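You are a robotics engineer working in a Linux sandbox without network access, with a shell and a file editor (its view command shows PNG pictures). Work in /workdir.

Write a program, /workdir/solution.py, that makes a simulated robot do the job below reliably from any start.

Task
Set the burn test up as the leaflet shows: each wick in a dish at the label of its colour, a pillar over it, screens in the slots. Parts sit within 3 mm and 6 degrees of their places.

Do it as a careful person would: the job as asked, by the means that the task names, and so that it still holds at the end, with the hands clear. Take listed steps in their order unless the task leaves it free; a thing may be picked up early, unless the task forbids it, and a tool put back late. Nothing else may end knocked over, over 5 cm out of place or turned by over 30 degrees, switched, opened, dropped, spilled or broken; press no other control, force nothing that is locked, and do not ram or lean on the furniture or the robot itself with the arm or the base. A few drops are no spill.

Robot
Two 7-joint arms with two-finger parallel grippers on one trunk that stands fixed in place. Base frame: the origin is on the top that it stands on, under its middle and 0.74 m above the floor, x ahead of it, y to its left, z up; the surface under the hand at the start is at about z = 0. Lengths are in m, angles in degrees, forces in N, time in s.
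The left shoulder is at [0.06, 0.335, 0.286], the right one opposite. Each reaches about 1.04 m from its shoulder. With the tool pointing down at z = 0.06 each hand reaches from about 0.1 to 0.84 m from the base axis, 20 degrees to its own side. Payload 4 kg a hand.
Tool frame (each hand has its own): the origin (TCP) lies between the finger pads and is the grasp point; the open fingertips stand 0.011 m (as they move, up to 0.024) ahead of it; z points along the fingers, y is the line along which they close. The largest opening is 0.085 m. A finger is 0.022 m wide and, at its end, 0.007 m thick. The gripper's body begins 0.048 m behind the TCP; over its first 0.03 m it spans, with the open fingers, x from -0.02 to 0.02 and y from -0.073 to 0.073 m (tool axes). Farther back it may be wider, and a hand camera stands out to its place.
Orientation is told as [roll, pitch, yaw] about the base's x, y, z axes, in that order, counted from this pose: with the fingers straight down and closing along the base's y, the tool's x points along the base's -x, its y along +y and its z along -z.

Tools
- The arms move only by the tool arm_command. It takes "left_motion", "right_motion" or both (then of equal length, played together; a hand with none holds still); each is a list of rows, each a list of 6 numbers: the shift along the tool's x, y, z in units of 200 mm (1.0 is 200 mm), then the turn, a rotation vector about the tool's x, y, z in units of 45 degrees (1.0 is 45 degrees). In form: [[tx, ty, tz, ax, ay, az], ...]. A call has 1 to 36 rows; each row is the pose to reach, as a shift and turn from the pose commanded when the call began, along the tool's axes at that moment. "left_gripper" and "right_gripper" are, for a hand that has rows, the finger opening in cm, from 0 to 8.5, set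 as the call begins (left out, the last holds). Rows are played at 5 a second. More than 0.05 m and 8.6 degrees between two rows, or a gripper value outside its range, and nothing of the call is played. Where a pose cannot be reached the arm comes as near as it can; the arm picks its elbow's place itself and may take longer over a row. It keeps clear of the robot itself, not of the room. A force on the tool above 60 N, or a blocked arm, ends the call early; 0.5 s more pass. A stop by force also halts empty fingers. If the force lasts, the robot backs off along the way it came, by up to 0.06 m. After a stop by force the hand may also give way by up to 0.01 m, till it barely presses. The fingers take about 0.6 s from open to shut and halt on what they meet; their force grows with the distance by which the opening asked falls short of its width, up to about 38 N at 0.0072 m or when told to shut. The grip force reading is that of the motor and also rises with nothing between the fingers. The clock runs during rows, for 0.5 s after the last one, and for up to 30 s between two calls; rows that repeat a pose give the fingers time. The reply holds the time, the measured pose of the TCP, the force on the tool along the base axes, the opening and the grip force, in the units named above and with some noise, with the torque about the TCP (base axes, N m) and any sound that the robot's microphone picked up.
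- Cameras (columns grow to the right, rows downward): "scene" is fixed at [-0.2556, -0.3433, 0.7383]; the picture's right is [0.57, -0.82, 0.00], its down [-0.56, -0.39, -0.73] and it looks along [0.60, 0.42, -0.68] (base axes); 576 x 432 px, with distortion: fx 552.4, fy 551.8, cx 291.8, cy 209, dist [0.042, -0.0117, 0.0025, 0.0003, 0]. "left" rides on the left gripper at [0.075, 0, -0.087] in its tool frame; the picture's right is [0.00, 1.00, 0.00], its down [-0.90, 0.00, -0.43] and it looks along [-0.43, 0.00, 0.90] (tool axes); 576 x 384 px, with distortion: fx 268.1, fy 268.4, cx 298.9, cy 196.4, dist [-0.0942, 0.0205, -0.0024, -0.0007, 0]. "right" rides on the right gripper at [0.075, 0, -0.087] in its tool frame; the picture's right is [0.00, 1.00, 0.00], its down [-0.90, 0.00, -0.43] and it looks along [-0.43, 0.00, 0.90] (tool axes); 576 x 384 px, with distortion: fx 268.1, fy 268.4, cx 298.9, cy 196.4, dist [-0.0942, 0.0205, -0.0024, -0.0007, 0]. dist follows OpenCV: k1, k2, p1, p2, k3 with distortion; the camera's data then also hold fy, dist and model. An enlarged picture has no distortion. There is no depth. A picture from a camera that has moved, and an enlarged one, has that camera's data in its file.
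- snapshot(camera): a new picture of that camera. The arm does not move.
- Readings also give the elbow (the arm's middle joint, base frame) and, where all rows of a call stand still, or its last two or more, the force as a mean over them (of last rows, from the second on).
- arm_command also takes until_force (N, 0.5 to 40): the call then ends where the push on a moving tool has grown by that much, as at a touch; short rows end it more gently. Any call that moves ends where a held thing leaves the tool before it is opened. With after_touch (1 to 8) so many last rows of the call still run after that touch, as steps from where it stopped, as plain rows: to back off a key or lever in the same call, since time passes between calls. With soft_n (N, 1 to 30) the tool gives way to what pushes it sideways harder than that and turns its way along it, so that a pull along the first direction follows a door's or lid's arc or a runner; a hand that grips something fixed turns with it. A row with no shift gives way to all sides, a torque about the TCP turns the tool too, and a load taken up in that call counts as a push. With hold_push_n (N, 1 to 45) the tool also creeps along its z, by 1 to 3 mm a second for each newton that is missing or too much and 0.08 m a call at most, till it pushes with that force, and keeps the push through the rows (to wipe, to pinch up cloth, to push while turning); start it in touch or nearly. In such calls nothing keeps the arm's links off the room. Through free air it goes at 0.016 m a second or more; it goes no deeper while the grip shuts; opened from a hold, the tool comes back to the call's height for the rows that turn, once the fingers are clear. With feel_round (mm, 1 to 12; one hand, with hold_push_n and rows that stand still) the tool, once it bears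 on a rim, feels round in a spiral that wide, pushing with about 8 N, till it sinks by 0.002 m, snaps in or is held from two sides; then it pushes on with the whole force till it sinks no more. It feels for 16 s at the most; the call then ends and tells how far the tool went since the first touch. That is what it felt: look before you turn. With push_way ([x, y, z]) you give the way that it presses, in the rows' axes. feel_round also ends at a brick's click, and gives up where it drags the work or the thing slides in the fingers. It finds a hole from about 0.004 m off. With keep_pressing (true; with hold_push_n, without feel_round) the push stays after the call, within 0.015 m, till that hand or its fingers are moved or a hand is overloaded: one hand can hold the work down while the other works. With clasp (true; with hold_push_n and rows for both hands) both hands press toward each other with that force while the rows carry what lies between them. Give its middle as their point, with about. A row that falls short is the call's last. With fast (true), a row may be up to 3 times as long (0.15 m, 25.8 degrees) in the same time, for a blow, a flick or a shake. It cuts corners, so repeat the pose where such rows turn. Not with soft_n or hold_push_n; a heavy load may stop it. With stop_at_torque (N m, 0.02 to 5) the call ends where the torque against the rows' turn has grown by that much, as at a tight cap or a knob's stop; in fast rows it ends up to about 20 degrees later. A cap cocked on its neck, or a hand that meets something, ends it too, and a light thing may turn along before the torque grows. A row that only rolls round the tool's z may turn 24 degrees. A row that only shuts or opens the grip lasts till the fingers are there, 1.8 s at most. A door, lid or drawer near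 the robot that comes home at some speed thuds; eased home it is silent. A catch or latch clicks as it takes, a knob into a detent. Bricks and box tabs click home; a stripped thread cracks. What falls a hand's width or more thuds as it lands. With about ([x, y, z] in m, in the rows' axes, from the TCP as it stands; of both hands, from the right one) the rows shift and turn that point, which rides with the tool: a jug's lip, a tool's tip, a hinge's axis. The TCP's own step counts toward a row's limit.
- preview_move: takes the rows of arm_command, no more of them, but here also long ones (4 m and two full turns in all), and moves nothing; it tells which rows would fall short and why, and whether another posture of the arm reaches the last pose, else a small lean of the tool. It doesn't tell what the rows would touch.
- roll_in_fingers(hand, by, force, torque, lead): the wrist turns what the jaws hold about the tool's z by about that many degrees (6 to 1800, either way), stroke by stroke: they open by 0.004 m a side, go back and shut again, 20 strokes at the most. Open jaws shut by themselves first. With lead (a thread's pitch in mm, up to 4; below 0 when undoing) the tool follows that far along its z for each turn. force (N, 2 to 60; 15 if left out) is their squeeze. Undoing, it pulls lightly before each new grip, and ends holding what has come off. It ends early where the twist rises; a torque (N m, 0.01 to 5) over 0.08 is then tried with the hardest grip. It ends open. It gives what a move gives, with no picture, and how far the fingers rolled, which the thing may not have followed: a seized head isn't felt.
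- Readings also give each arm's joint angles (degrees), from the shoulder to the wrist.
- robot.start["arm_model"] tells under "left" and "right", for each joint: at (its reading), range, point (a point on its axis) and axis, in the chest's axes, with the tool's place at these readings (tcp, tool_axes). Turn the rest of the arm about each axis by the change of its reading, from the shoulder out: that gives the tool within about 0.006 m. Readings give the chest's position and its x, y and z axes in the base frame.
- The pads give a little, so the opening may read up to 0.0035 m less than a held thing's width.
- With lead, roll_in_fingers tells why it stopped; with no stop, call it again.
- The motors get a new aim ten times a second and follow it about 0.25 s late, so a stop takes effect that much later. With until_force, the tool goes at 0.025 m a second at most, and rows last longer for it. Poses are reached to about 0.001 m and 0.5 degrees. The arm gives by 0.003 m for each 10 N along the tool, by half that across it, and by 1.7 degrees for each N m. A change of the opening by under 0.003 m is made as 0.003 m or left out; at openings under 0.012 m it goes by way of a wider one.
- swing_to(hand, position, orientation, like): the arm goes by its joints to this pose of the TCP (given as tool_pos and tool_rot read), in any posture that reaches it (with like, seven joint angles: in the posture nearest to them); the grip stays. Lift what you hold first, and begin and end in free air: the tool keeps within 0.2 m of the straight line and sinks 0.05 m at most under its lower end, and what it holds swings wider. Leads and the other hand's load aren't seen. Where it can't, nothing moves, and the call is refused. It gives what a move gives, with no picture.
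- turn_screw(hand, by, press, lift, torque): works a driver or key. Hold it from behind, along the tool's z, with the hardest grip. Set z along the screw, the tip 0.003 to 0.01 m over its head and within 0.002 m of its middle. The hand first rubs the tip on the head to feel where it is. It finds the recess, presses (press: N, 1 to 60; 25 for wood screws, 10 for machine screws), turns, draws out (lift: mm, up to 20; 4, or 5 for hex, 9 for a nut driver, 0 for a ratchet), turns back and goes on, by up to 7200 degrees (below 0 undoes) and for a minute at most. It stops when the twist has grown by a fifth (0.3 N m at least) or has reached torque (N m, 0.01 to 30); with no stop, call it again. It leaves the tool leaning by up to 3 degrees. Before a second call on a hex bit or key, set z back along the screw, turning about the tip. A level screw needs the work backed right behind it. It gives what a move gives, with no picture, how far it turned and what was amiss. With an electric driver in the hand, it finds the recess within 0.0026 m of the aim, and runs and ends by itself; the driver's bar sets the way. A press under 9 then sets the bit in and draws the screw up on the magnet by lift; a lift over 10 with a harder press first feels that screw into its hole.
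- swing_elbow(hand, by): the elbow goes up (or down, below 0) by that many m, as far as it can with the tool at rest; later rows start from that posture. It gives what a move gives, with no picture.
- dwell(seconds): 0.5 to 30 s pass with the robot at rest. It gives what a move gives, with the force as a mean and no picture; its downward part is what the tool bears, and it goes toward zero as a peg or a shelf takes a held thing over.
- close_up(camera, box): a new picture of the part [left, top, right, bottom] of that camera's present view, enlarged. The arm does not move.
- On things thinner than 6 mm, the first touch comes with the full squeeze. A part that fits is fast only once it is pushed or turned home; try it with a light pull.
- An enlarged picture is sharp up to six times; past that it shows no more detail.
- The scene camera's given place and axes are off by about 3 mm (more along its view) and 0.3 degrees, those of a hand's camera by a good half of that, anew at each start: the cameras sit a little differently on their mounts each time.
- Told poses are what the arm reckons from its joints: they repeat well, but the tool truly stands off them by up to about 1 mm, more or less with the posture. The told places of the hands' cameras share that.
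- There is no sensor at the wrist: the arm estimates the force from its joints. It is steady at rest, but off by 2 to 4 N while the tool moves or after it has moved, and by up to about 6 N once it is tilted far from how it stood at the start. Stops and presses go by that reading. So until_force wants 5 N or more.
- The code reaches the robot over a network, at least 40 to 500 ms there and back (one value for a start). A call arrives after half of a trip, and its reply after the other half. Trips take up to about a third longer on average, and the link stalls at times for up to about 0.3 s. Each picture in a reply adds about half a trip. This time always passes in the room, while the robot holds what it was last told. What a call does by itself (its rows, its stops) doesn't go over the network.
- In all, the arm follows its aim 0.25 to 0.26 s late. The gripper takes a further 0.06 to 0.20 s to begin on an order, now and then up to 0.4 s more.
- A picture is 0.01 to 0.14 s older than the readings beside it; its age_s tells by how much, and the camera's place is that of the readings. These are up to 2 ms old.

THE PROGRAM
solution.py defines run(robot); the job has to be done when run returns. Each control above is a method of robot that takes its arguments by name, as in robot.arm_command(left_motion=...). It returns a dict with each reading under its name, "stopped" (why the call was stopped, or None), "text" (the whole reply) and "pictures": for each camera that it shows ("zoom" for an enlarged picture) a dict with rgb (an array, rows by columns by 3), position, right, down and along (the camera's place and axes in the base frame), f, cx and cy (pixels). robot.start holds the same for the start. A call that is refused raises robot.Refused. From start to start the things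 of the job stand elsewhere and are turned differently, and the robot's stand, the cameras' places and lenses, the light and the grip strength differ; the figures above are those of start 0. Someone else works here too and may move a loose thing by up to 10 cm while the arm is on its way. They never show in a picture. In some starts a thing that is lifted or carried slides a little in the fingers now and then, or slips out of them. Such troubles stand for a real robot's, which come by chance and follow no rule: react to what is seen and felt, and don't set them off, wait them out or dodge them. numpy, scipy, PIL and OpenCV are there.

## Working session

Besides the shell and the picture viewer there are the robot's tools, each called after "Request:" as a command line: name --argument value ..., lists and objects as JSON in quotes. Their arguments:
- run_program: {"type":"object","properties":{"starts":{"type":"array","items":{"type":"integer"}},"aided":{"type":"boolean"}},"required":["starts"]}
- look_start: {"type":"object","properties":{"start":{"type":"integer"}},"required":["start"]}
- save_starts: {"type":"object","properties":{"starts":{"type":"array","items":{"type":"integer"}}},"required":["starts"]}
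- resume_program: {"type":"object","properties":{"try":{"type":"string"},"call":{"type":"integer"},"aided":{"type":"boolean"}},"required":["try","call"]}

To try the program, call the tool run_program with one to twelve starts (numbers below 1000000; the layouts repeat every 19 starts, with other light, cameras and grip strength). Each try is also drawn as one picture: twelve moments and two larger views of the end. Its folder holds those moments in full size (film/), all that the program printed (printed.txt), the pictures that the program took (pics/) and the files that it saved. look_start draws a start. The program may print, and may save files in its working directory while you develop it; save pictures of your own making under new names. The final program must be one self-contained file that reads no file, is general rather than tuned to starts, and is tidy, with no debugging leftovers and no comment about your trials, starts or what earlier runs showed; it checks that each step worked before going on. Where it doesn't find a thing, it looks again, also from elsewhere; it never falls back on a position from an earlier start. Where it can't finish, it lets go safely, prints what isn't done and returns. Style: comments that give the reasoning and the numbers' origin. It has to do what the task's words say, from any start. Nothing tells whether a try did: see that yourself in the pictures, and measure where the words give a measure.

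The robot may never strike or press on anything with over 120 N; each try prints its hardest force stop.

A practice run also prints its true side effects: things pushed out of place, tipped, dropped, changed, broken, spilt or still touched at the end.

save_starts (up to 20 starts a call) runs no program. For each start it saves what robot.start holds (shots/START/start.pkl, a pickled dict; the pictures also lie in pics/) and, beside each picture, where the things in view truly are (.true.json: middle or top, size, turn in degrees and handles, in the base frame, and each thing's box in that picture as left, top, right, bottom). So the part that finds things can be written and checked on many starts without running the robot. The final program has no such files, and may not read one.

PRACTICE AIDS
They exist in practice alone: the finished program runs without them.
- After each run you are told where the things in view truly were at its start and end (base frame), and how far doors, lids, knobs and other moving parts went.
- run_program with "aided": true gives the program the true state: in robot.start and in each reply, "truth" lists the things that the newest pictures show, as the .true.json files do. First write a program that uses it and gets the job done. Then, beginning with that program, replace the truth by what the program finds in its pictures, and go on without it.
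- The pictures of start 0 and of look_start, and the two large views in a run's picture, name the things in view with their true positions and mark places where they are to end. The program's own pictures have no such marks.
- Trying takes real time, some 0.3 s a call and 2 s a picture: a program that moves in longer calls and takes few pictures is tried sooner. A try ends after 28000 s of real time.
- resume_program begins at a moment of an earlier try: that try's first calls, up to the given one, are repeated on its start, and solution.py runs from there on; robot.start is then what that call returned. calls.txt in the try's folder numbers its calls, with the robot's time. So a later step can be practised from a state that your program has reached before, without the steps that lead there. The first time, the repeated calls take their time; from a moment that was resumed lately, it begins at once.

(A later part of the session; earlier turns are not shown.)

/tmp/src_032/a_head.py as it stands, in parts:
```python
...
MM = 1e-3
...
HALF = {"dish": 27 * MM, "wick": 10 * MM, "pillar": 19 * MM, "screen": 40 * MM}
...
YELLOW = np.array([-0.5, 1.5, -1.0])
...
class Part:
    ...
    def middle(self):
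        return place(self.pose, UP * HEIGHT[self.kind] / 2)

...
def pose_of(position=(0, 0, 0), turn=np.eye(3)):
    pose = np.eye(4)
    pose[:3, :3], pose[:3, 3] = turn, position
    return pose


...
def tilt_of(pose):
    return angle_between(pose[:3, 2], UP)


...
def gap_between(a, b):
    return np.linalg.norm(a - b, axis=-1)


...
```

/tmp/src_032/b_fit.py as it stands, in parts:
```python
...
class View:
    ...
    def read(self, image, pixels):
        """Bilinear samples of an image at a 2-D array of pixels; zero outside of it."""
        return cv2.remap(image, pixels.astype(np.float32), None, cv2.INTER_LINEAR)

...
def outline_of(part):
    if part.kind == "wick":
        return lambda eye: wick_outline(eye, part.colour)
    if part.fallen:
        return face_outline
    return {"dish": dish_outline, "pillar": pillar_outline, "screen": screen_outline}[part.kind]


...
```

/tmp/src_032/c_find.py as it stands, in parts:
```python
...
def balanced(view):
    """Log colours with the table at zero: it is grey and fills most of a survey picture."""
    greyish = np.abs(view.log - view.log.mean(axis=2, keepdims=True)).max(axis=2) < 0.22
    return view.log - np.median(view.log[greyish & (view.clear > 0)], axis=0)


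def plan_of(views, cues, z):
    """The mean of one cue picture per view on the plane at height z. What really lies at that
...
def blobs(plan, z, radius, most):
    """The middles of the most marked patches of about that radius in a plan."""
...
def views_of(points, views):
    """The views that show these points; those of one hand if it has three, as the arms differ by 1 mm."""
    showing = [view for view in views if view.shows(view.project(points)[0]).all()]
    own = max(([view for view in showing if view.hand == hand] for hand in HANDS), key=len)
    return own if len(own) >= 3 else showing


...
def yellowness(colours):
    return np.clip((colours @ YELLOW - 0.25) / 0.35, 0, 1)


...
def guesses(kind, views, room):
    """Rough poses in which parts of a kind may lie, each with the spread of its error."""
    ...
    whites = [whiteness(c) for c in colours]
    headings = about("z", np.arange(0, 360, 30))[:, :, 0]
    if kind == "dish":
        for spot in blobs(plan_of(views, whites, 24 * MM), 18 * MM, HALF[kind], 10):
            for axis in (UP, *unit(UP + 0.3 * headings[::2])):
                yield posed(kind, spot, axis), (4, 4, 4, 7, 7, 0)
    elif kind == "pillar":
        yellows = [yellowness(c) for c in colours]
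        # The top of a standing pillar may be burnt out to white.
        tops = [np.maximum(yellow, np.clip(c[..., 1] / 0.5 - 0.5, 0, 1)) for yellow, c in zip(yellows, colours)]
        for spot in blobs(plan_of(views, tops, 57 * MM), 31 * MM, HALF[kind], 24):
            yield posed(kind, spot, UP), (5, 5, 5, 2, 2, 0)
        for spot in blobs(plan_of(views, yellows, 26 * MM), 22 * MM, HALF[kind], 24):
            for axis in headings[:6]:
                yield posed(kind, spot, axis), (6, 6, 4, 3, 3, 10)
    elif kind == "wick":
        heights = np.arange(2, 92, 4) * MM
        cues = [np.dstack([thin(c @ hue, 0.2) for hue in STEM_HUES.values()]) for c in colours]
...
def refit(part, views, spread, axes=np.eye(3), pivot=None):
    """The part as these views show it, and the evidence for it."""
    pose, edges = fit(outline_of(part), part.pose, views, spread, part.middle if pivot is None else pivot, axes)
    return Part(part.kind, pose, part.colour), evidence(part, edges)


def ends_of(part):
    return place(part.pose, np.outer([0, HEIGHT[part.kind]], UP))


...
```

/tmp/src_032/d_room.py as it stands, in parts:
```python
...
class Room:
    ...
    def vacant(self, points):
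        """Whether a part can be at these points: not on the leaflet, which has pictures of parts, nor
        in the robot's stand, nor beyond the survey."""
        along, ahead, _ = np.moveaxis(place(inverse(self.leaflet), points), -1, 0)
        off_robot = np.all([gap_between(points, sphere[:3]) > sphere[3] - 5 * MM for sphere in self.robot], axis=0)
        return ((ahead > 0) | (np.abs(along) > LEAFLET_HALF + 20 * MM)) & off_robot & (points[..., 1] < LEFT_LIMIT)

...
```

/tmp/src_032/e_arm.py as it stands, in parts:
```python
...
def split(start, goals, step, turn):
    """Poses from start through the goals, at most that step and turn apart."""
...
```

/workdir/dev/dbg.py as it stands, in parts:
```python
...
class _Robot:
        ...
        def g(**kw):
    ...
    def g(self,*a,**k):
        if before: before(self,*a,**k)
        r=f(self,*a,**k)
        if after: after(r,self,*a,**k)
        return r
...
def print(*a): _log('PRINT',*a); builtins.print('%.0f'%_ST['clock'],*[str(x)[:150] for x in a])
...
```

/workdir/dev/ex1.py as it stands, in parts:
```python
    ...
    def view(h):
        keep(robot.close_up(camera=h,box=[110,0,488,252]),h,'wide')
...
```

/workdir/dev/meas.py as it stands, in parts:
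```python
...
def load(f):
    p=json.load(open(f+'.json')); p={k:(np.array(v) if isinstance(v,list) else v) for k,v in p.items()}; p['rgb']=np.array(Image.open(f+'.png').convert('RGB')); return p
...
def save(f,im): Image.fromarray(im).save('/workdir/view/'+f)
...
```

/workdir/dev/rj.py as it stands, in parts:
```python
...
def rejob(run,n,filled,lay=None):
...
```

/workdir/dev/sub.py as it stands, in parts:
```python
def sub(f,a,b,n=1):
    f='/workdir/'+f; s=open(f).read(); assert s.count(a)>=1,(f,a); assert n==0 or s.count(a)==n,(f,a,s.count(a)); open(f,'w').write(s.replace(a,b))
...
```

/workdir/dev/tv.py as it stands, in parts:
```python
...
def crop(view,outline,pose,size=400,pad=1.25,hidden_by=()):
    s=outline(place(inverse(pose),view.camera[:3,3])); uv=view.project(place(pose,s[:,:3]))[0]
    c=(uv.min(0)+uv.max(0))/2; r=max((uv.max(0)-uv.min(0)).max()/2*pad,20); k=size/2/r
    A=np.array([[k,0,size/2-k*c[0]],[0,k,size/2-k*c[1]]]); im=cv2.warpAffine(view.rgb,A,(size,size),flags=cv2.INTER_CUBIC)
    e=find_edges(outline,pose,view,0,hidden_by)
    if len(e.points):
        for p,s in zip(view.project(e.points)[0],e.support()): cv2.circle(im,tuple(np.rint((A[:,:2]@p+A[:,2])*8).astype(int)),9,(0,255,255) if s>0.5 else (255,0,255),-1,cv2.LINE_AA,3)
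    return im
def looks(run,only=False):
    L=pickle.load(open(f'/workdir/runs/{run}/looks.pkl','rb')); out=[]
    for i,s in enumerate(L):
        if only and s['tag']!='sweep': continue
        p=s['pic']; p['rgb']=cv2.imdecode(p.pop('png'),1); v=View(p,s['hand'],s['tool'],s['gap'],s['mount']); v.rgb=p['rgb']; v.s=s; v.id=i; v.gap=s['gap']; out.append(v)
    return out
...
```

Request:
run_program --starts '[5,7]'

```text
start 5: the program ran to its end; ended at 1148 s after 487 calls; force stops 0; side effects: none; picture: runs/032_start5/film.png
truly, at the start (base frame, m): burn test slab middle [0.309, 0.172, 0.012], turned -170.0 degrees; drip dish middle [0.224, 0.339, 0.019], turned 157.0 degrees; red test wick middle [0.237, 0.417, 0.043], turned -118.0 degrees; test pillar middle [0.24, -0.127, 0.035], turned -89.0 degrees; drip dish middle [0.367, 0.302, 0.019], turned 74.0 degrees; green test wick middle [0.4, 0.41, 0.043], turned -35.0 degrees; test pillar middle [0.275, -0.229, 0.035], turned -56.0 degrees; drip dish middle [0.449, 0.301, 0.019], turned -177.0 degrees; blue test wick middle [0.463, 0.386, 0.043], turned 16.0 degrees; test pillar middle [0.299, -0.17, 0.035], turned -89.0 degrees; draught screen middle [0.364, -0.169, 0.057], turned -89.0 degrees; draught screen middle [0.429, -0.167, 0.057], turned -89.0 degrees; green t-shirt middle [0.344, -0.393, 0.036], its own corners (two of the hem, then the upper outer ends) [[0.264, -0.39, 0.003], [0.339, -0.371, 0.002], [0.362, -0.493, 0.001], [0.284, -0.322, 0.003]], the middle of its top edge [0.437, -0.447, 0.002], 18% lying open; burn test leaflet middle [0.631, 0.065, 0.133], turned -90.0 degrees; screen board middle [0.331, -0.17, 0.014], turned -89.0 degrees; dish board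 middle [0.343, 0.364, 0.005], turned -95.0 degrees
truly, at the end (base frame, m): burn test slab middle [0.309, 0.172, 0.012], turned -170.0 degrees; drip dish middle [0.212, 0.148, 0.025], turned -163.0 degrees; test pillar middle [0.41, 0.181, 0.048], turned -34.0 degrees; drip dish middle [0.31, 0.165, 0.025], turned 83.0 degrees; green test wick middle [0.311, 0.163, 0.053], turned -86.0 degrees; test pillar middle [0.212, 0.149, 0.048], turned -17.0 degrees; drip dish middle [0.409, 0.181, 0.025], turned 163.0 degrees; blue test wick middle [0.212, 0.148, 0.053], turned -49.0 degrees; test pillar middle [0.311, 0.163, 0.048], turned 21.0 degrees; draught screen middle [0.356, 0.176, 0.056], turned -80.0 degrees; draught screen middle [0.258, 0.16, 0.056], turned -80.0 degrees; green t-shirt middle [0.344, -0.393, 0.036], its own corners (two of the hem, then the upper outer ends) [[0.264, -0.39, 0.003], [0.339, -0.371, 0.002], [0.362, -0.493, 0.001], [0.284, -0.322, 0.003]], the middle of its top edge [0.437, -0.447, 0.002], 18% lying open; dish board middle [0.343, 0.364, 0.005], turned -95.0 degrees; screen board middle [0.33, -0.17, 0.014], turned -89.0 degrees; burn test leaflet middle [0.631, 0.065, 0.133], turned -90.0 degrees
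538 A pillar has no wick in it.
538 Trouble: a part is missing
632 A pillar has no wick in it.
1147 The burn test is set up.

start 7: the program ran to its end; ended at 1234 s after 640 calls; force stops 0; side effects: none; picture: runs/032_start7/film.png
truly, at the start (base frame, m): burn test slab middle [0.347, 0.213, 0.012], turned 18.0 degrees; drip dish middle [0.265, 0.425, 0.019], turned -90.0 degrees; red test wick middle [0.269, 0.485, 0.043], turned -139.0 degrees; test pillar middle [0.148, -0.015, 0.026], turned 126.0 degrees; drip dish middle [0.351, 0.435, 0.019], turned 22.0 degrees; green test wick middle [0.317, 0.543, 0.043], turned 145.0 degrees; test pillar middle [0.26, -0.09, 0.035], turned -90.0 degrees; drip dish middle [0.445, 0.404, 0.019], turned 25.0 degrees; blue test wick middle [0.467, 0.52, 0.043], turned 124.0 degrees; test pillar middle [0.318, -0.045, 0.035], turned -90.0 degrees; draught screen middle [0.384, -0.045, 0.057], turned -90.0 degrees; draught screen middle [0.449, -0.045, 0.057], turned -90.0 degrees; burn test leaflet middle [0.63, 0.25, 0.133], turned -89.0 degrees; screen board middle [0.35, -0.045, 0.014], turned -90.0 degrees; green t-shirt middle [0.344, -0.293, 0.036], its own corners (two of the hem, then the upper outer ends) [[0.264, -0.29, 0.003], [0.339, -0.271, 0.002], [0.362, -0.393, 0.001], [0.285, -0.222, 0.003]], the middle of its top edge [0.438, -0.346, 0.002], 18% lying open; dish board middle [0.35, 0.465, 0.005], turned -90.0 degrees
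truly, at the end (base frame, m): burn test slab middle [0.347, 0.213, 0.012], turned 18.0 degrees; drip dish middle [0.249, 0.19, 0.025], turned -39.0 degrees; test pillar middle [0.346, 0.221, 0.048], turned 142.0 degrees; drip dish middle [0.345, 0.22, 0.025], turned -20.0 degrees; green test wick middle [0.345, 0.221, 0.053], turned 84.0 degrees; test pillar middle [0.44, 0.252, 0.048], turned -43.0 degrees; drip dish middle [0.44, 0.252, 0.025], turned -2.0 degrees; blue test wick middle [0.44, 0.252, 0.053], turned 84.0 degrees; test pillar middle [0.25, 0.19, 0.048], turned -84.0 degrees; draught screen middle [0.394, 0.232, 0.057], turned -72.0 degrees; draught screen middle [0.295, 0.201, 0.056], turned -72.0 degrees; green t-shirt middle [0.344, -0.293, 0.036], its own corners (two of the hem, then the upper outer ends) [[0.264, -0.29, 0.003], [0.339, -0.271, 0.002], [0.362, -0.393, 0.001], [0.285, -0.222, 0.003]], the middle of its top edge [0.438, -0.346, 0.002], 18% lying open; burn test leaflet middle [0.63, 0.25, 0.133], turned -89.0 degrees; dish board middle [0.35, 0.465, 0.005], turned -90.0 degrees; screen board middle [0.35, -0.045, 0.014], turned -90.0 degrees
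228 Trouble: the right arm was stopped: stopped in row 6 (right hand): the held thing left the tool; the commanded pose is now the measured one
562 A pillar has no wick in it.
562 Trouble: a part is missing
640 A pillar has no wick in it.
877 Trouble: a pillar is not in sight
964 Trouble: a pillar is not in sight
1234 The burn test is set up.
```

```bash
cd /workdir; grep -n "PLAN\|PRINT\|GATHER\|TEXT\|STOPPED\|strays\|FAKE" runs/032_start7/log.txt | cut -c1-300 | tail -32
```

```text
10:  85.1 GATHER [('dish', [445.0, 405.0, 18.0], 0), ('dish', [265.0, 426.0, 19.0], 0), ('dish', [351.0, 436.0, 19.0], 0), ('blue wick', [467.0, 521.0, 42.0], 0), ('red wick', [269.0, 486.0, 43.0], 0), ('green wick', [317.0, 544.0, 42.0], 0), ('pillar', [148.0, -15.0, 26.0], 0), ('pillar', [318.0, -
12:  85.1 PLAN dish left lean 0 tilt 0 cost 0.2 [444.7 404.6  18.4] -> [439.4 251.9  25. ] 
39: 158.6 PLAN dish left lean 10 tilt 0 cost 0.4 [350.8 435.6  19. ] -> [344.2 221.1  25. ] 
65: 204.5 PLAN dish right lean -20 tilt 0 cost 0.8 [264.9 425.5  19. ] -> [249.1 190.3  25. ] 
73: 222.1   STOPPED stopped in row 6 (right hand): the held thing left the tool; the commanded pose is now the measured one
78: 227.5 PRINT Trouble: the right arm was stopped: stopped in row 6 (right hand): the held thing left the tool; the commanded pose is now the measured one
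81: 265.4 GATHER [('dish', [265.0, 425.0, 19.0], 0), ('blue wick', [467.0, 521.0, 44.0], 0), ('red wick', [269.0, 486.0, 43.0], 0), ('green wick', [317.0, 544.0, 42.0], 0), ('pillar', [148.0, -15.0, 26.0], 0), ('pillar', [260.0, -90.0, 35.0], 0), ('pillar', [318.0, -44.0, 35.0], 0), ('screen', [449.
90: 309.2 PLAN dish right lean -20 tilt 0 cost 0.8 [264.7 425.1  19. ] -> [249.1 190.3  25. ] 
117: 357.8 FAKE green wick
118: 357.8 PLAN blue wick left lean 0 tilt 0 cost 0.1 [467.2 520.8  44.3] -> [439.4 251.9  53. ] 
145: 410.3 PLAN red wick left lean 10 tilt 0 cost 0.8 [268.8 485.5  43. ] -> [249.1 190.3  53. ] 
171: 458.6 PLAN pillar left lean 0 tilt 0 cost 0.1 [259.7 -89.5  35. ] -> [439.4 251.9  48. ] 
197: 512.6 PLAN pillar right lean 0 tilt 0 cost 0.1 [317.7 -44.4  35. ] -> [344.2 221.1  48. ] 
224: 561.6 PRINT A pillar has no wick in it.
225: 561.6 PRINT Trouble: a part is missing
228: 601.0 GATHER [('green wick', [317.0, 544.0, 42.0], 0), ('pillar', [148.0, -15.0, 26.0], 0), ('pillar', [345.0, 221.0, 50.0], 0), ('screen', [448.0, -44.0, 55.0], 2), ('screen', [383.0, -44.0, 56.0], 2)]
237: 639.9 PRINT A pillar has no wick in it.
239: 639.9 GATHER [('green wick', [317.0, 544.0, 42.0], 0), ('pillar', [148.0, -15.0, 26.0], 0), ('pillar', [345.0, 221.0, 50.0], 0), ('screen', [448.0, -45.0, 56.0], 2), ('screen', [383.0, -44.0, 56.0], 2)]
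241: 639.9 PLAN pillar left lean 20 tilt 0 cost 1.1 [344.7 220.9  50. ] -> [150. 476.  27.] STATION
258: 725.9   strays pillar [([148.0, -15.0, 25.0], 1)]
259: 725.9 GATHER [('green wick', [317.0, 544.0, 42.0], 0), ('pillar', [148.0, -15.0, 26.0], 0), ('screen', [384.0, -44.0, 56.0], 2), ('screen', [448.0, -44.0, 55.0], 2)]
270: 776.3 PLAN green wick left lean 10 tilt 0 cost 0.3 [316.8 543.6  42.1] -> [344.2 221.1  53. ] 
296: 823.5 PLAN pillar left lean 10 tilt 0 cost 0.4 [148.1 -14.9  26. ] -> [344.2 221.1  48. ] 
322: 876.9 PRINT Trouble: a pillar is not in sight
325: 915.8   strays pillar []
326: 915.8 GATHER [('screen', [448.0, -44.0, 55.0], 2), ('screen', [384.0, -44.0, 55.0], 2)]
337: 964.5 PRINT Trouble: a pillar is not in sight
340:1004.4 GATHER [('pillar', [151.0, 476.0, 26.0], 0), ('screen', [448.0, -44.0, 55.0], 2), ('screen', [384.0, -44.0, 56.0], 2)]
351:1030.2 PLAN pillar left lean 20 tilt 0 cost 1.2 [150.6 476.2  26. ] -> [249.1 190.3  48. ] 
377:1085.1 PLAN screen right lean 0 tilt 2 cost 0.4 [448.5 -44.3  55. ] -> [297.9 201.9  56.5] 
407:1139.6 PLAN screen left lean 0 tilt 2 cost 0.5 [383.5 -44.4  55.5] -> [393.  232.7  56.5] 
458:1234.3 PRINT The burn test is set up.
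```

View /workdir/runs/032_start7/film.png

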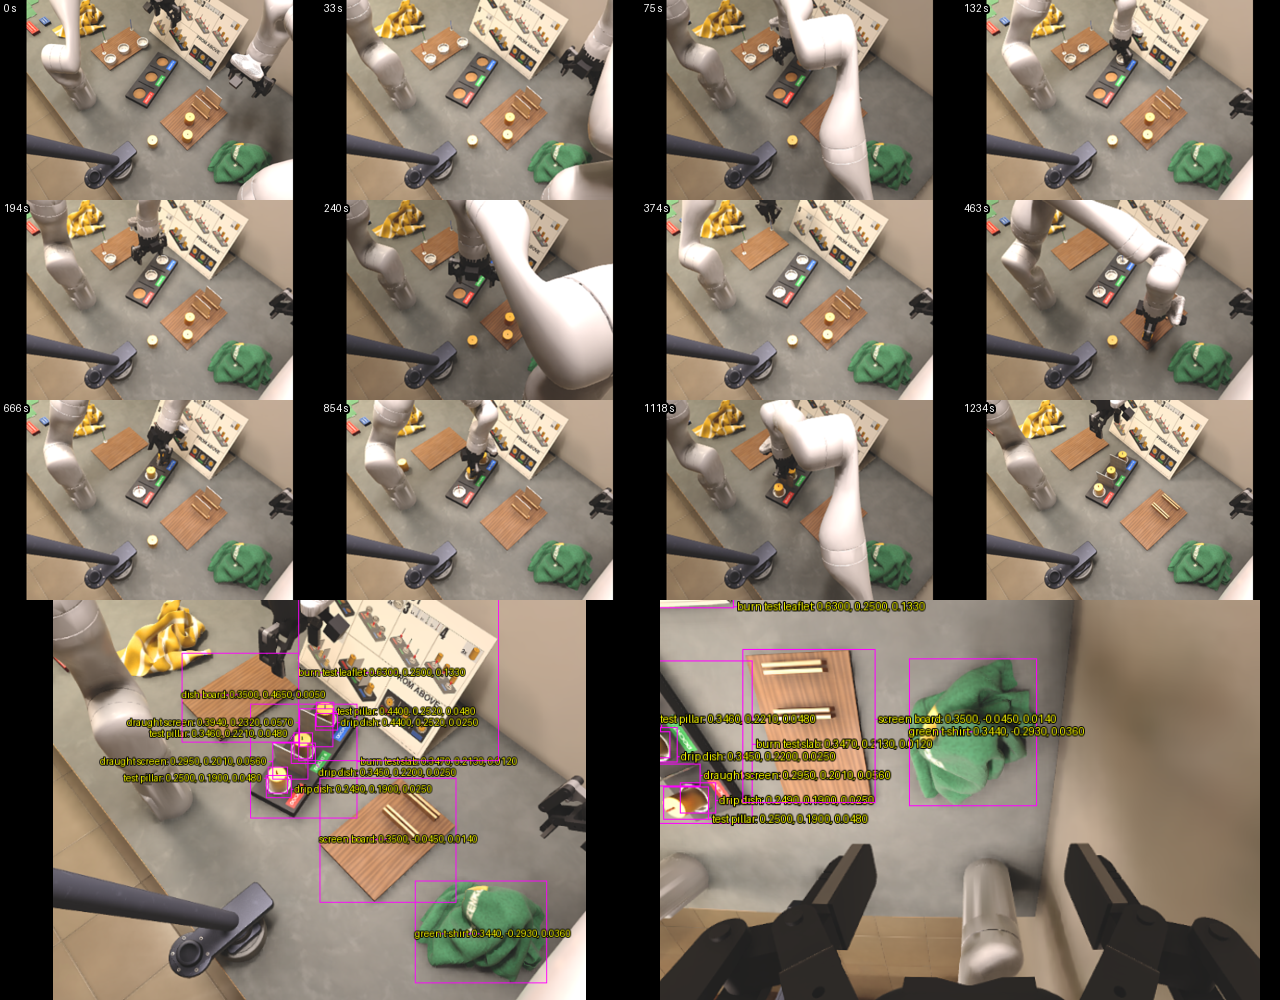

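```bash
cd /workdir; cat > /tmp/e7.py <<'E'
exec(open('/workdir/dev/rj.py').read())
np.set_printoptions(suppress=True,precision=1,linewidth=200)
job=rejob('032_start7',1,range(6)); true=Part('pillar',pose_of((0.1506,0.4762,0)))
ims=[]
for k in (3,4,5,6):
    if k>=len(job.sweeps): break
    V=job.sweeps[k]; G=list(guesses('pillar',V,job.room)); up=[g for g,_ in G if tilt_of(g.pose)<1]
    d=[gap_between(g.middle[:2],true.middle[:2]) for g in up]; sh=views_of(ends_of(true),V)
    r=refit(true,sh,(5,5,5,2,2,0)) if len(sh) else None
    print(k,len(up),'rank',np.argmin(d),'d %.0f'%(min(d)*1000),'views',[v.id for v in sh],r and (r[0].middle*1000,r[1]),job.room.vacant(true.middle))
    ims.append(np.hstack([lab(crop(v,outline_of(true),r[0].pose,250,1.6),str(v.id)) for v in (sh*5)[:5]]))
save('a.png',np.vstack(ims))
E
python3 /tmp/e7.py
```

```text
3 24 rank 16 d 19 views [135, 136, 137] (array([151. , 476.5,  25.4]), np.float64(0.7203545789809951)) True
4 24 rank 12 d 21 views [180, 181, 182] (array([151.2, 476.1,  25.2]), np.float64(0.699935230419944)) True
5 24 rank 20 d 11 views [207, 208, 209] (array([150.5, 476.5,  24.8]), np.float64(0.7265825724702288)) True
```

View /workdir/view/a.png

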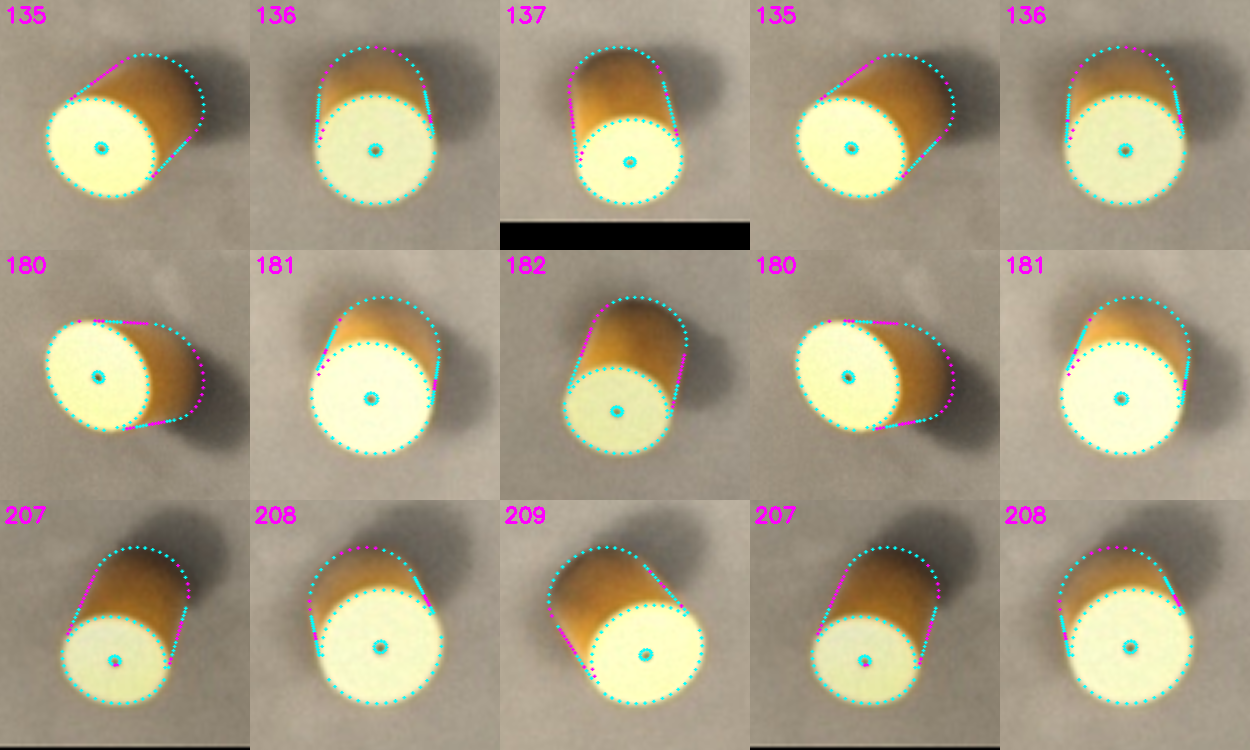

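```bash
cd /workdir; cat > /tmp/cue.py <<'E'
exec(open('/workdir/dev/tv.py').read())
import os
def cues(view):
    c=balanced(view); y=yellowness(c); g=np.exp(view.log[...,1])-15
    old=np.maximum(y,np.clip(c[...,1]/0.5-0.5,0,1))
    return dict(old=old, sat=np.maximum(old,np.clip((g-190)/35,0,1)), soft=np.maximum(y,np.clip(c[...,1]/0.25-0.6,0,1)),
       sum=np.clip(y+np.clip(c[...,1]/0.5,0,1)*np.clip((c@YELLOW)/0.15,0,1),0,1).clip(np.clip(c[...,1]/0.5-0.5,0,1),1))
res={}
runs=sorted(glob.glob('/workdir/runs/0*/state1.pkl'))
runs=[r.split('/')[-2] for r in runs][int(sys.argv[1])::2]
for run in runs:
    try: V=looks(run,True)
    except Exception: continue
    S=[V[i:i+12] for i in range(0,len(V),12)]
    st=pickle.load(open(f'/workdir/runs/{run}/state1.pkl','rb'))
    jobs=[(0,[Part(*p).middle for p in st['loose'] if p[0]=='pillar' and tilt_of(p[1])<5])]
    if run=='032_start7': jobs+=[(k,[np.array([.1506,.4762,0])]) for k in (3,4,5)]
    for k,T in jobs:
        if not T or k>=len(S) or len(S[k])<12: continue
        C=[cues(v) for v in S[k]]
        for name in C[0]:
            B=blobs(plan_of(S[k],[c[name] for c in C],57*MM),31*MM,HALF['pillar'],40)
            for t in T:
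                d=gap_between(B[:,:2],t[:2]); res.setdefault(name,[]).append((d.min()*1000,int(np.argmin(d)),run,k))
pickle.dump(res,open('/tmp/cue%s.pkl'%sys.argv[1],'wb'))
E
(python3 /tmp/cue.py 0 & python3 /tmp/cue.py 1; wait); python3 - <<'E'
import pickle,numpy as np
A,B=(pickle.load(open(f'/tmp/cue{i}.pkl','rb')) for i in (0,1))
for k in A:
    R=A[k]+B[k]; d=np.array([r[0] for r in R]); n=np.array([r[1] for r in R])
    print(k,len(R),'d',np.percentile(d,[50,90,97,99,100]).round(),'rank',np.percentile(n,[50,90,97,99,100]).round(),[(round(r[0]),r[1]) for r in R if r[3]])
E
```

```text
old 196 d [ 2.  6.  7. 12. 21.] rank [ 1.  2.  2. 12. 20.] [(19, 16), (21, 12), (11, 20)]
sat 196 d [2. 6. 7. 7. 8.] rank [1. 2. 2. 2. 2.] [(6, 0), (5, 0), (4, 0)]
soft 196 d [2. 5. 7. 7. 7.] rank [1. 2. 2. 2. 2.] [(6, 0), (5, 0), (4, 0)]
sum 196 d [2. 5. 7. 7. 7.] rank [1. 2. 2. 2. 2.] [(6, 1), (5, 1), (4, 0)]
```

```bash
cd /workdir; python3 - <<'E'
exec(open('/workdir/dev/sub.py').read())
sub('src/c_find.py','''        # The top of a standing pillar may be burnt out to white.
        tops = [np.maximum(yellow, np.clip(c[..., 1] / 0.5 - 0.5, 0, 1)) for yellow, c in zip(yellows, colours)]''','''        # The top of a standing pillar may be burnt out to white, which is only 0.4 over a well lit table.
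        tops = [np.maximum(yellow, np.clip(c[..., 1] / 0.25 - 0.6, 0, 1)) for yellow, c in zip(yellows, colours)]''')
E
dev/mk.sh; rm -rf /tmp/src_032; cp -r src /tmp/src_033
```

```text
(no output)
```

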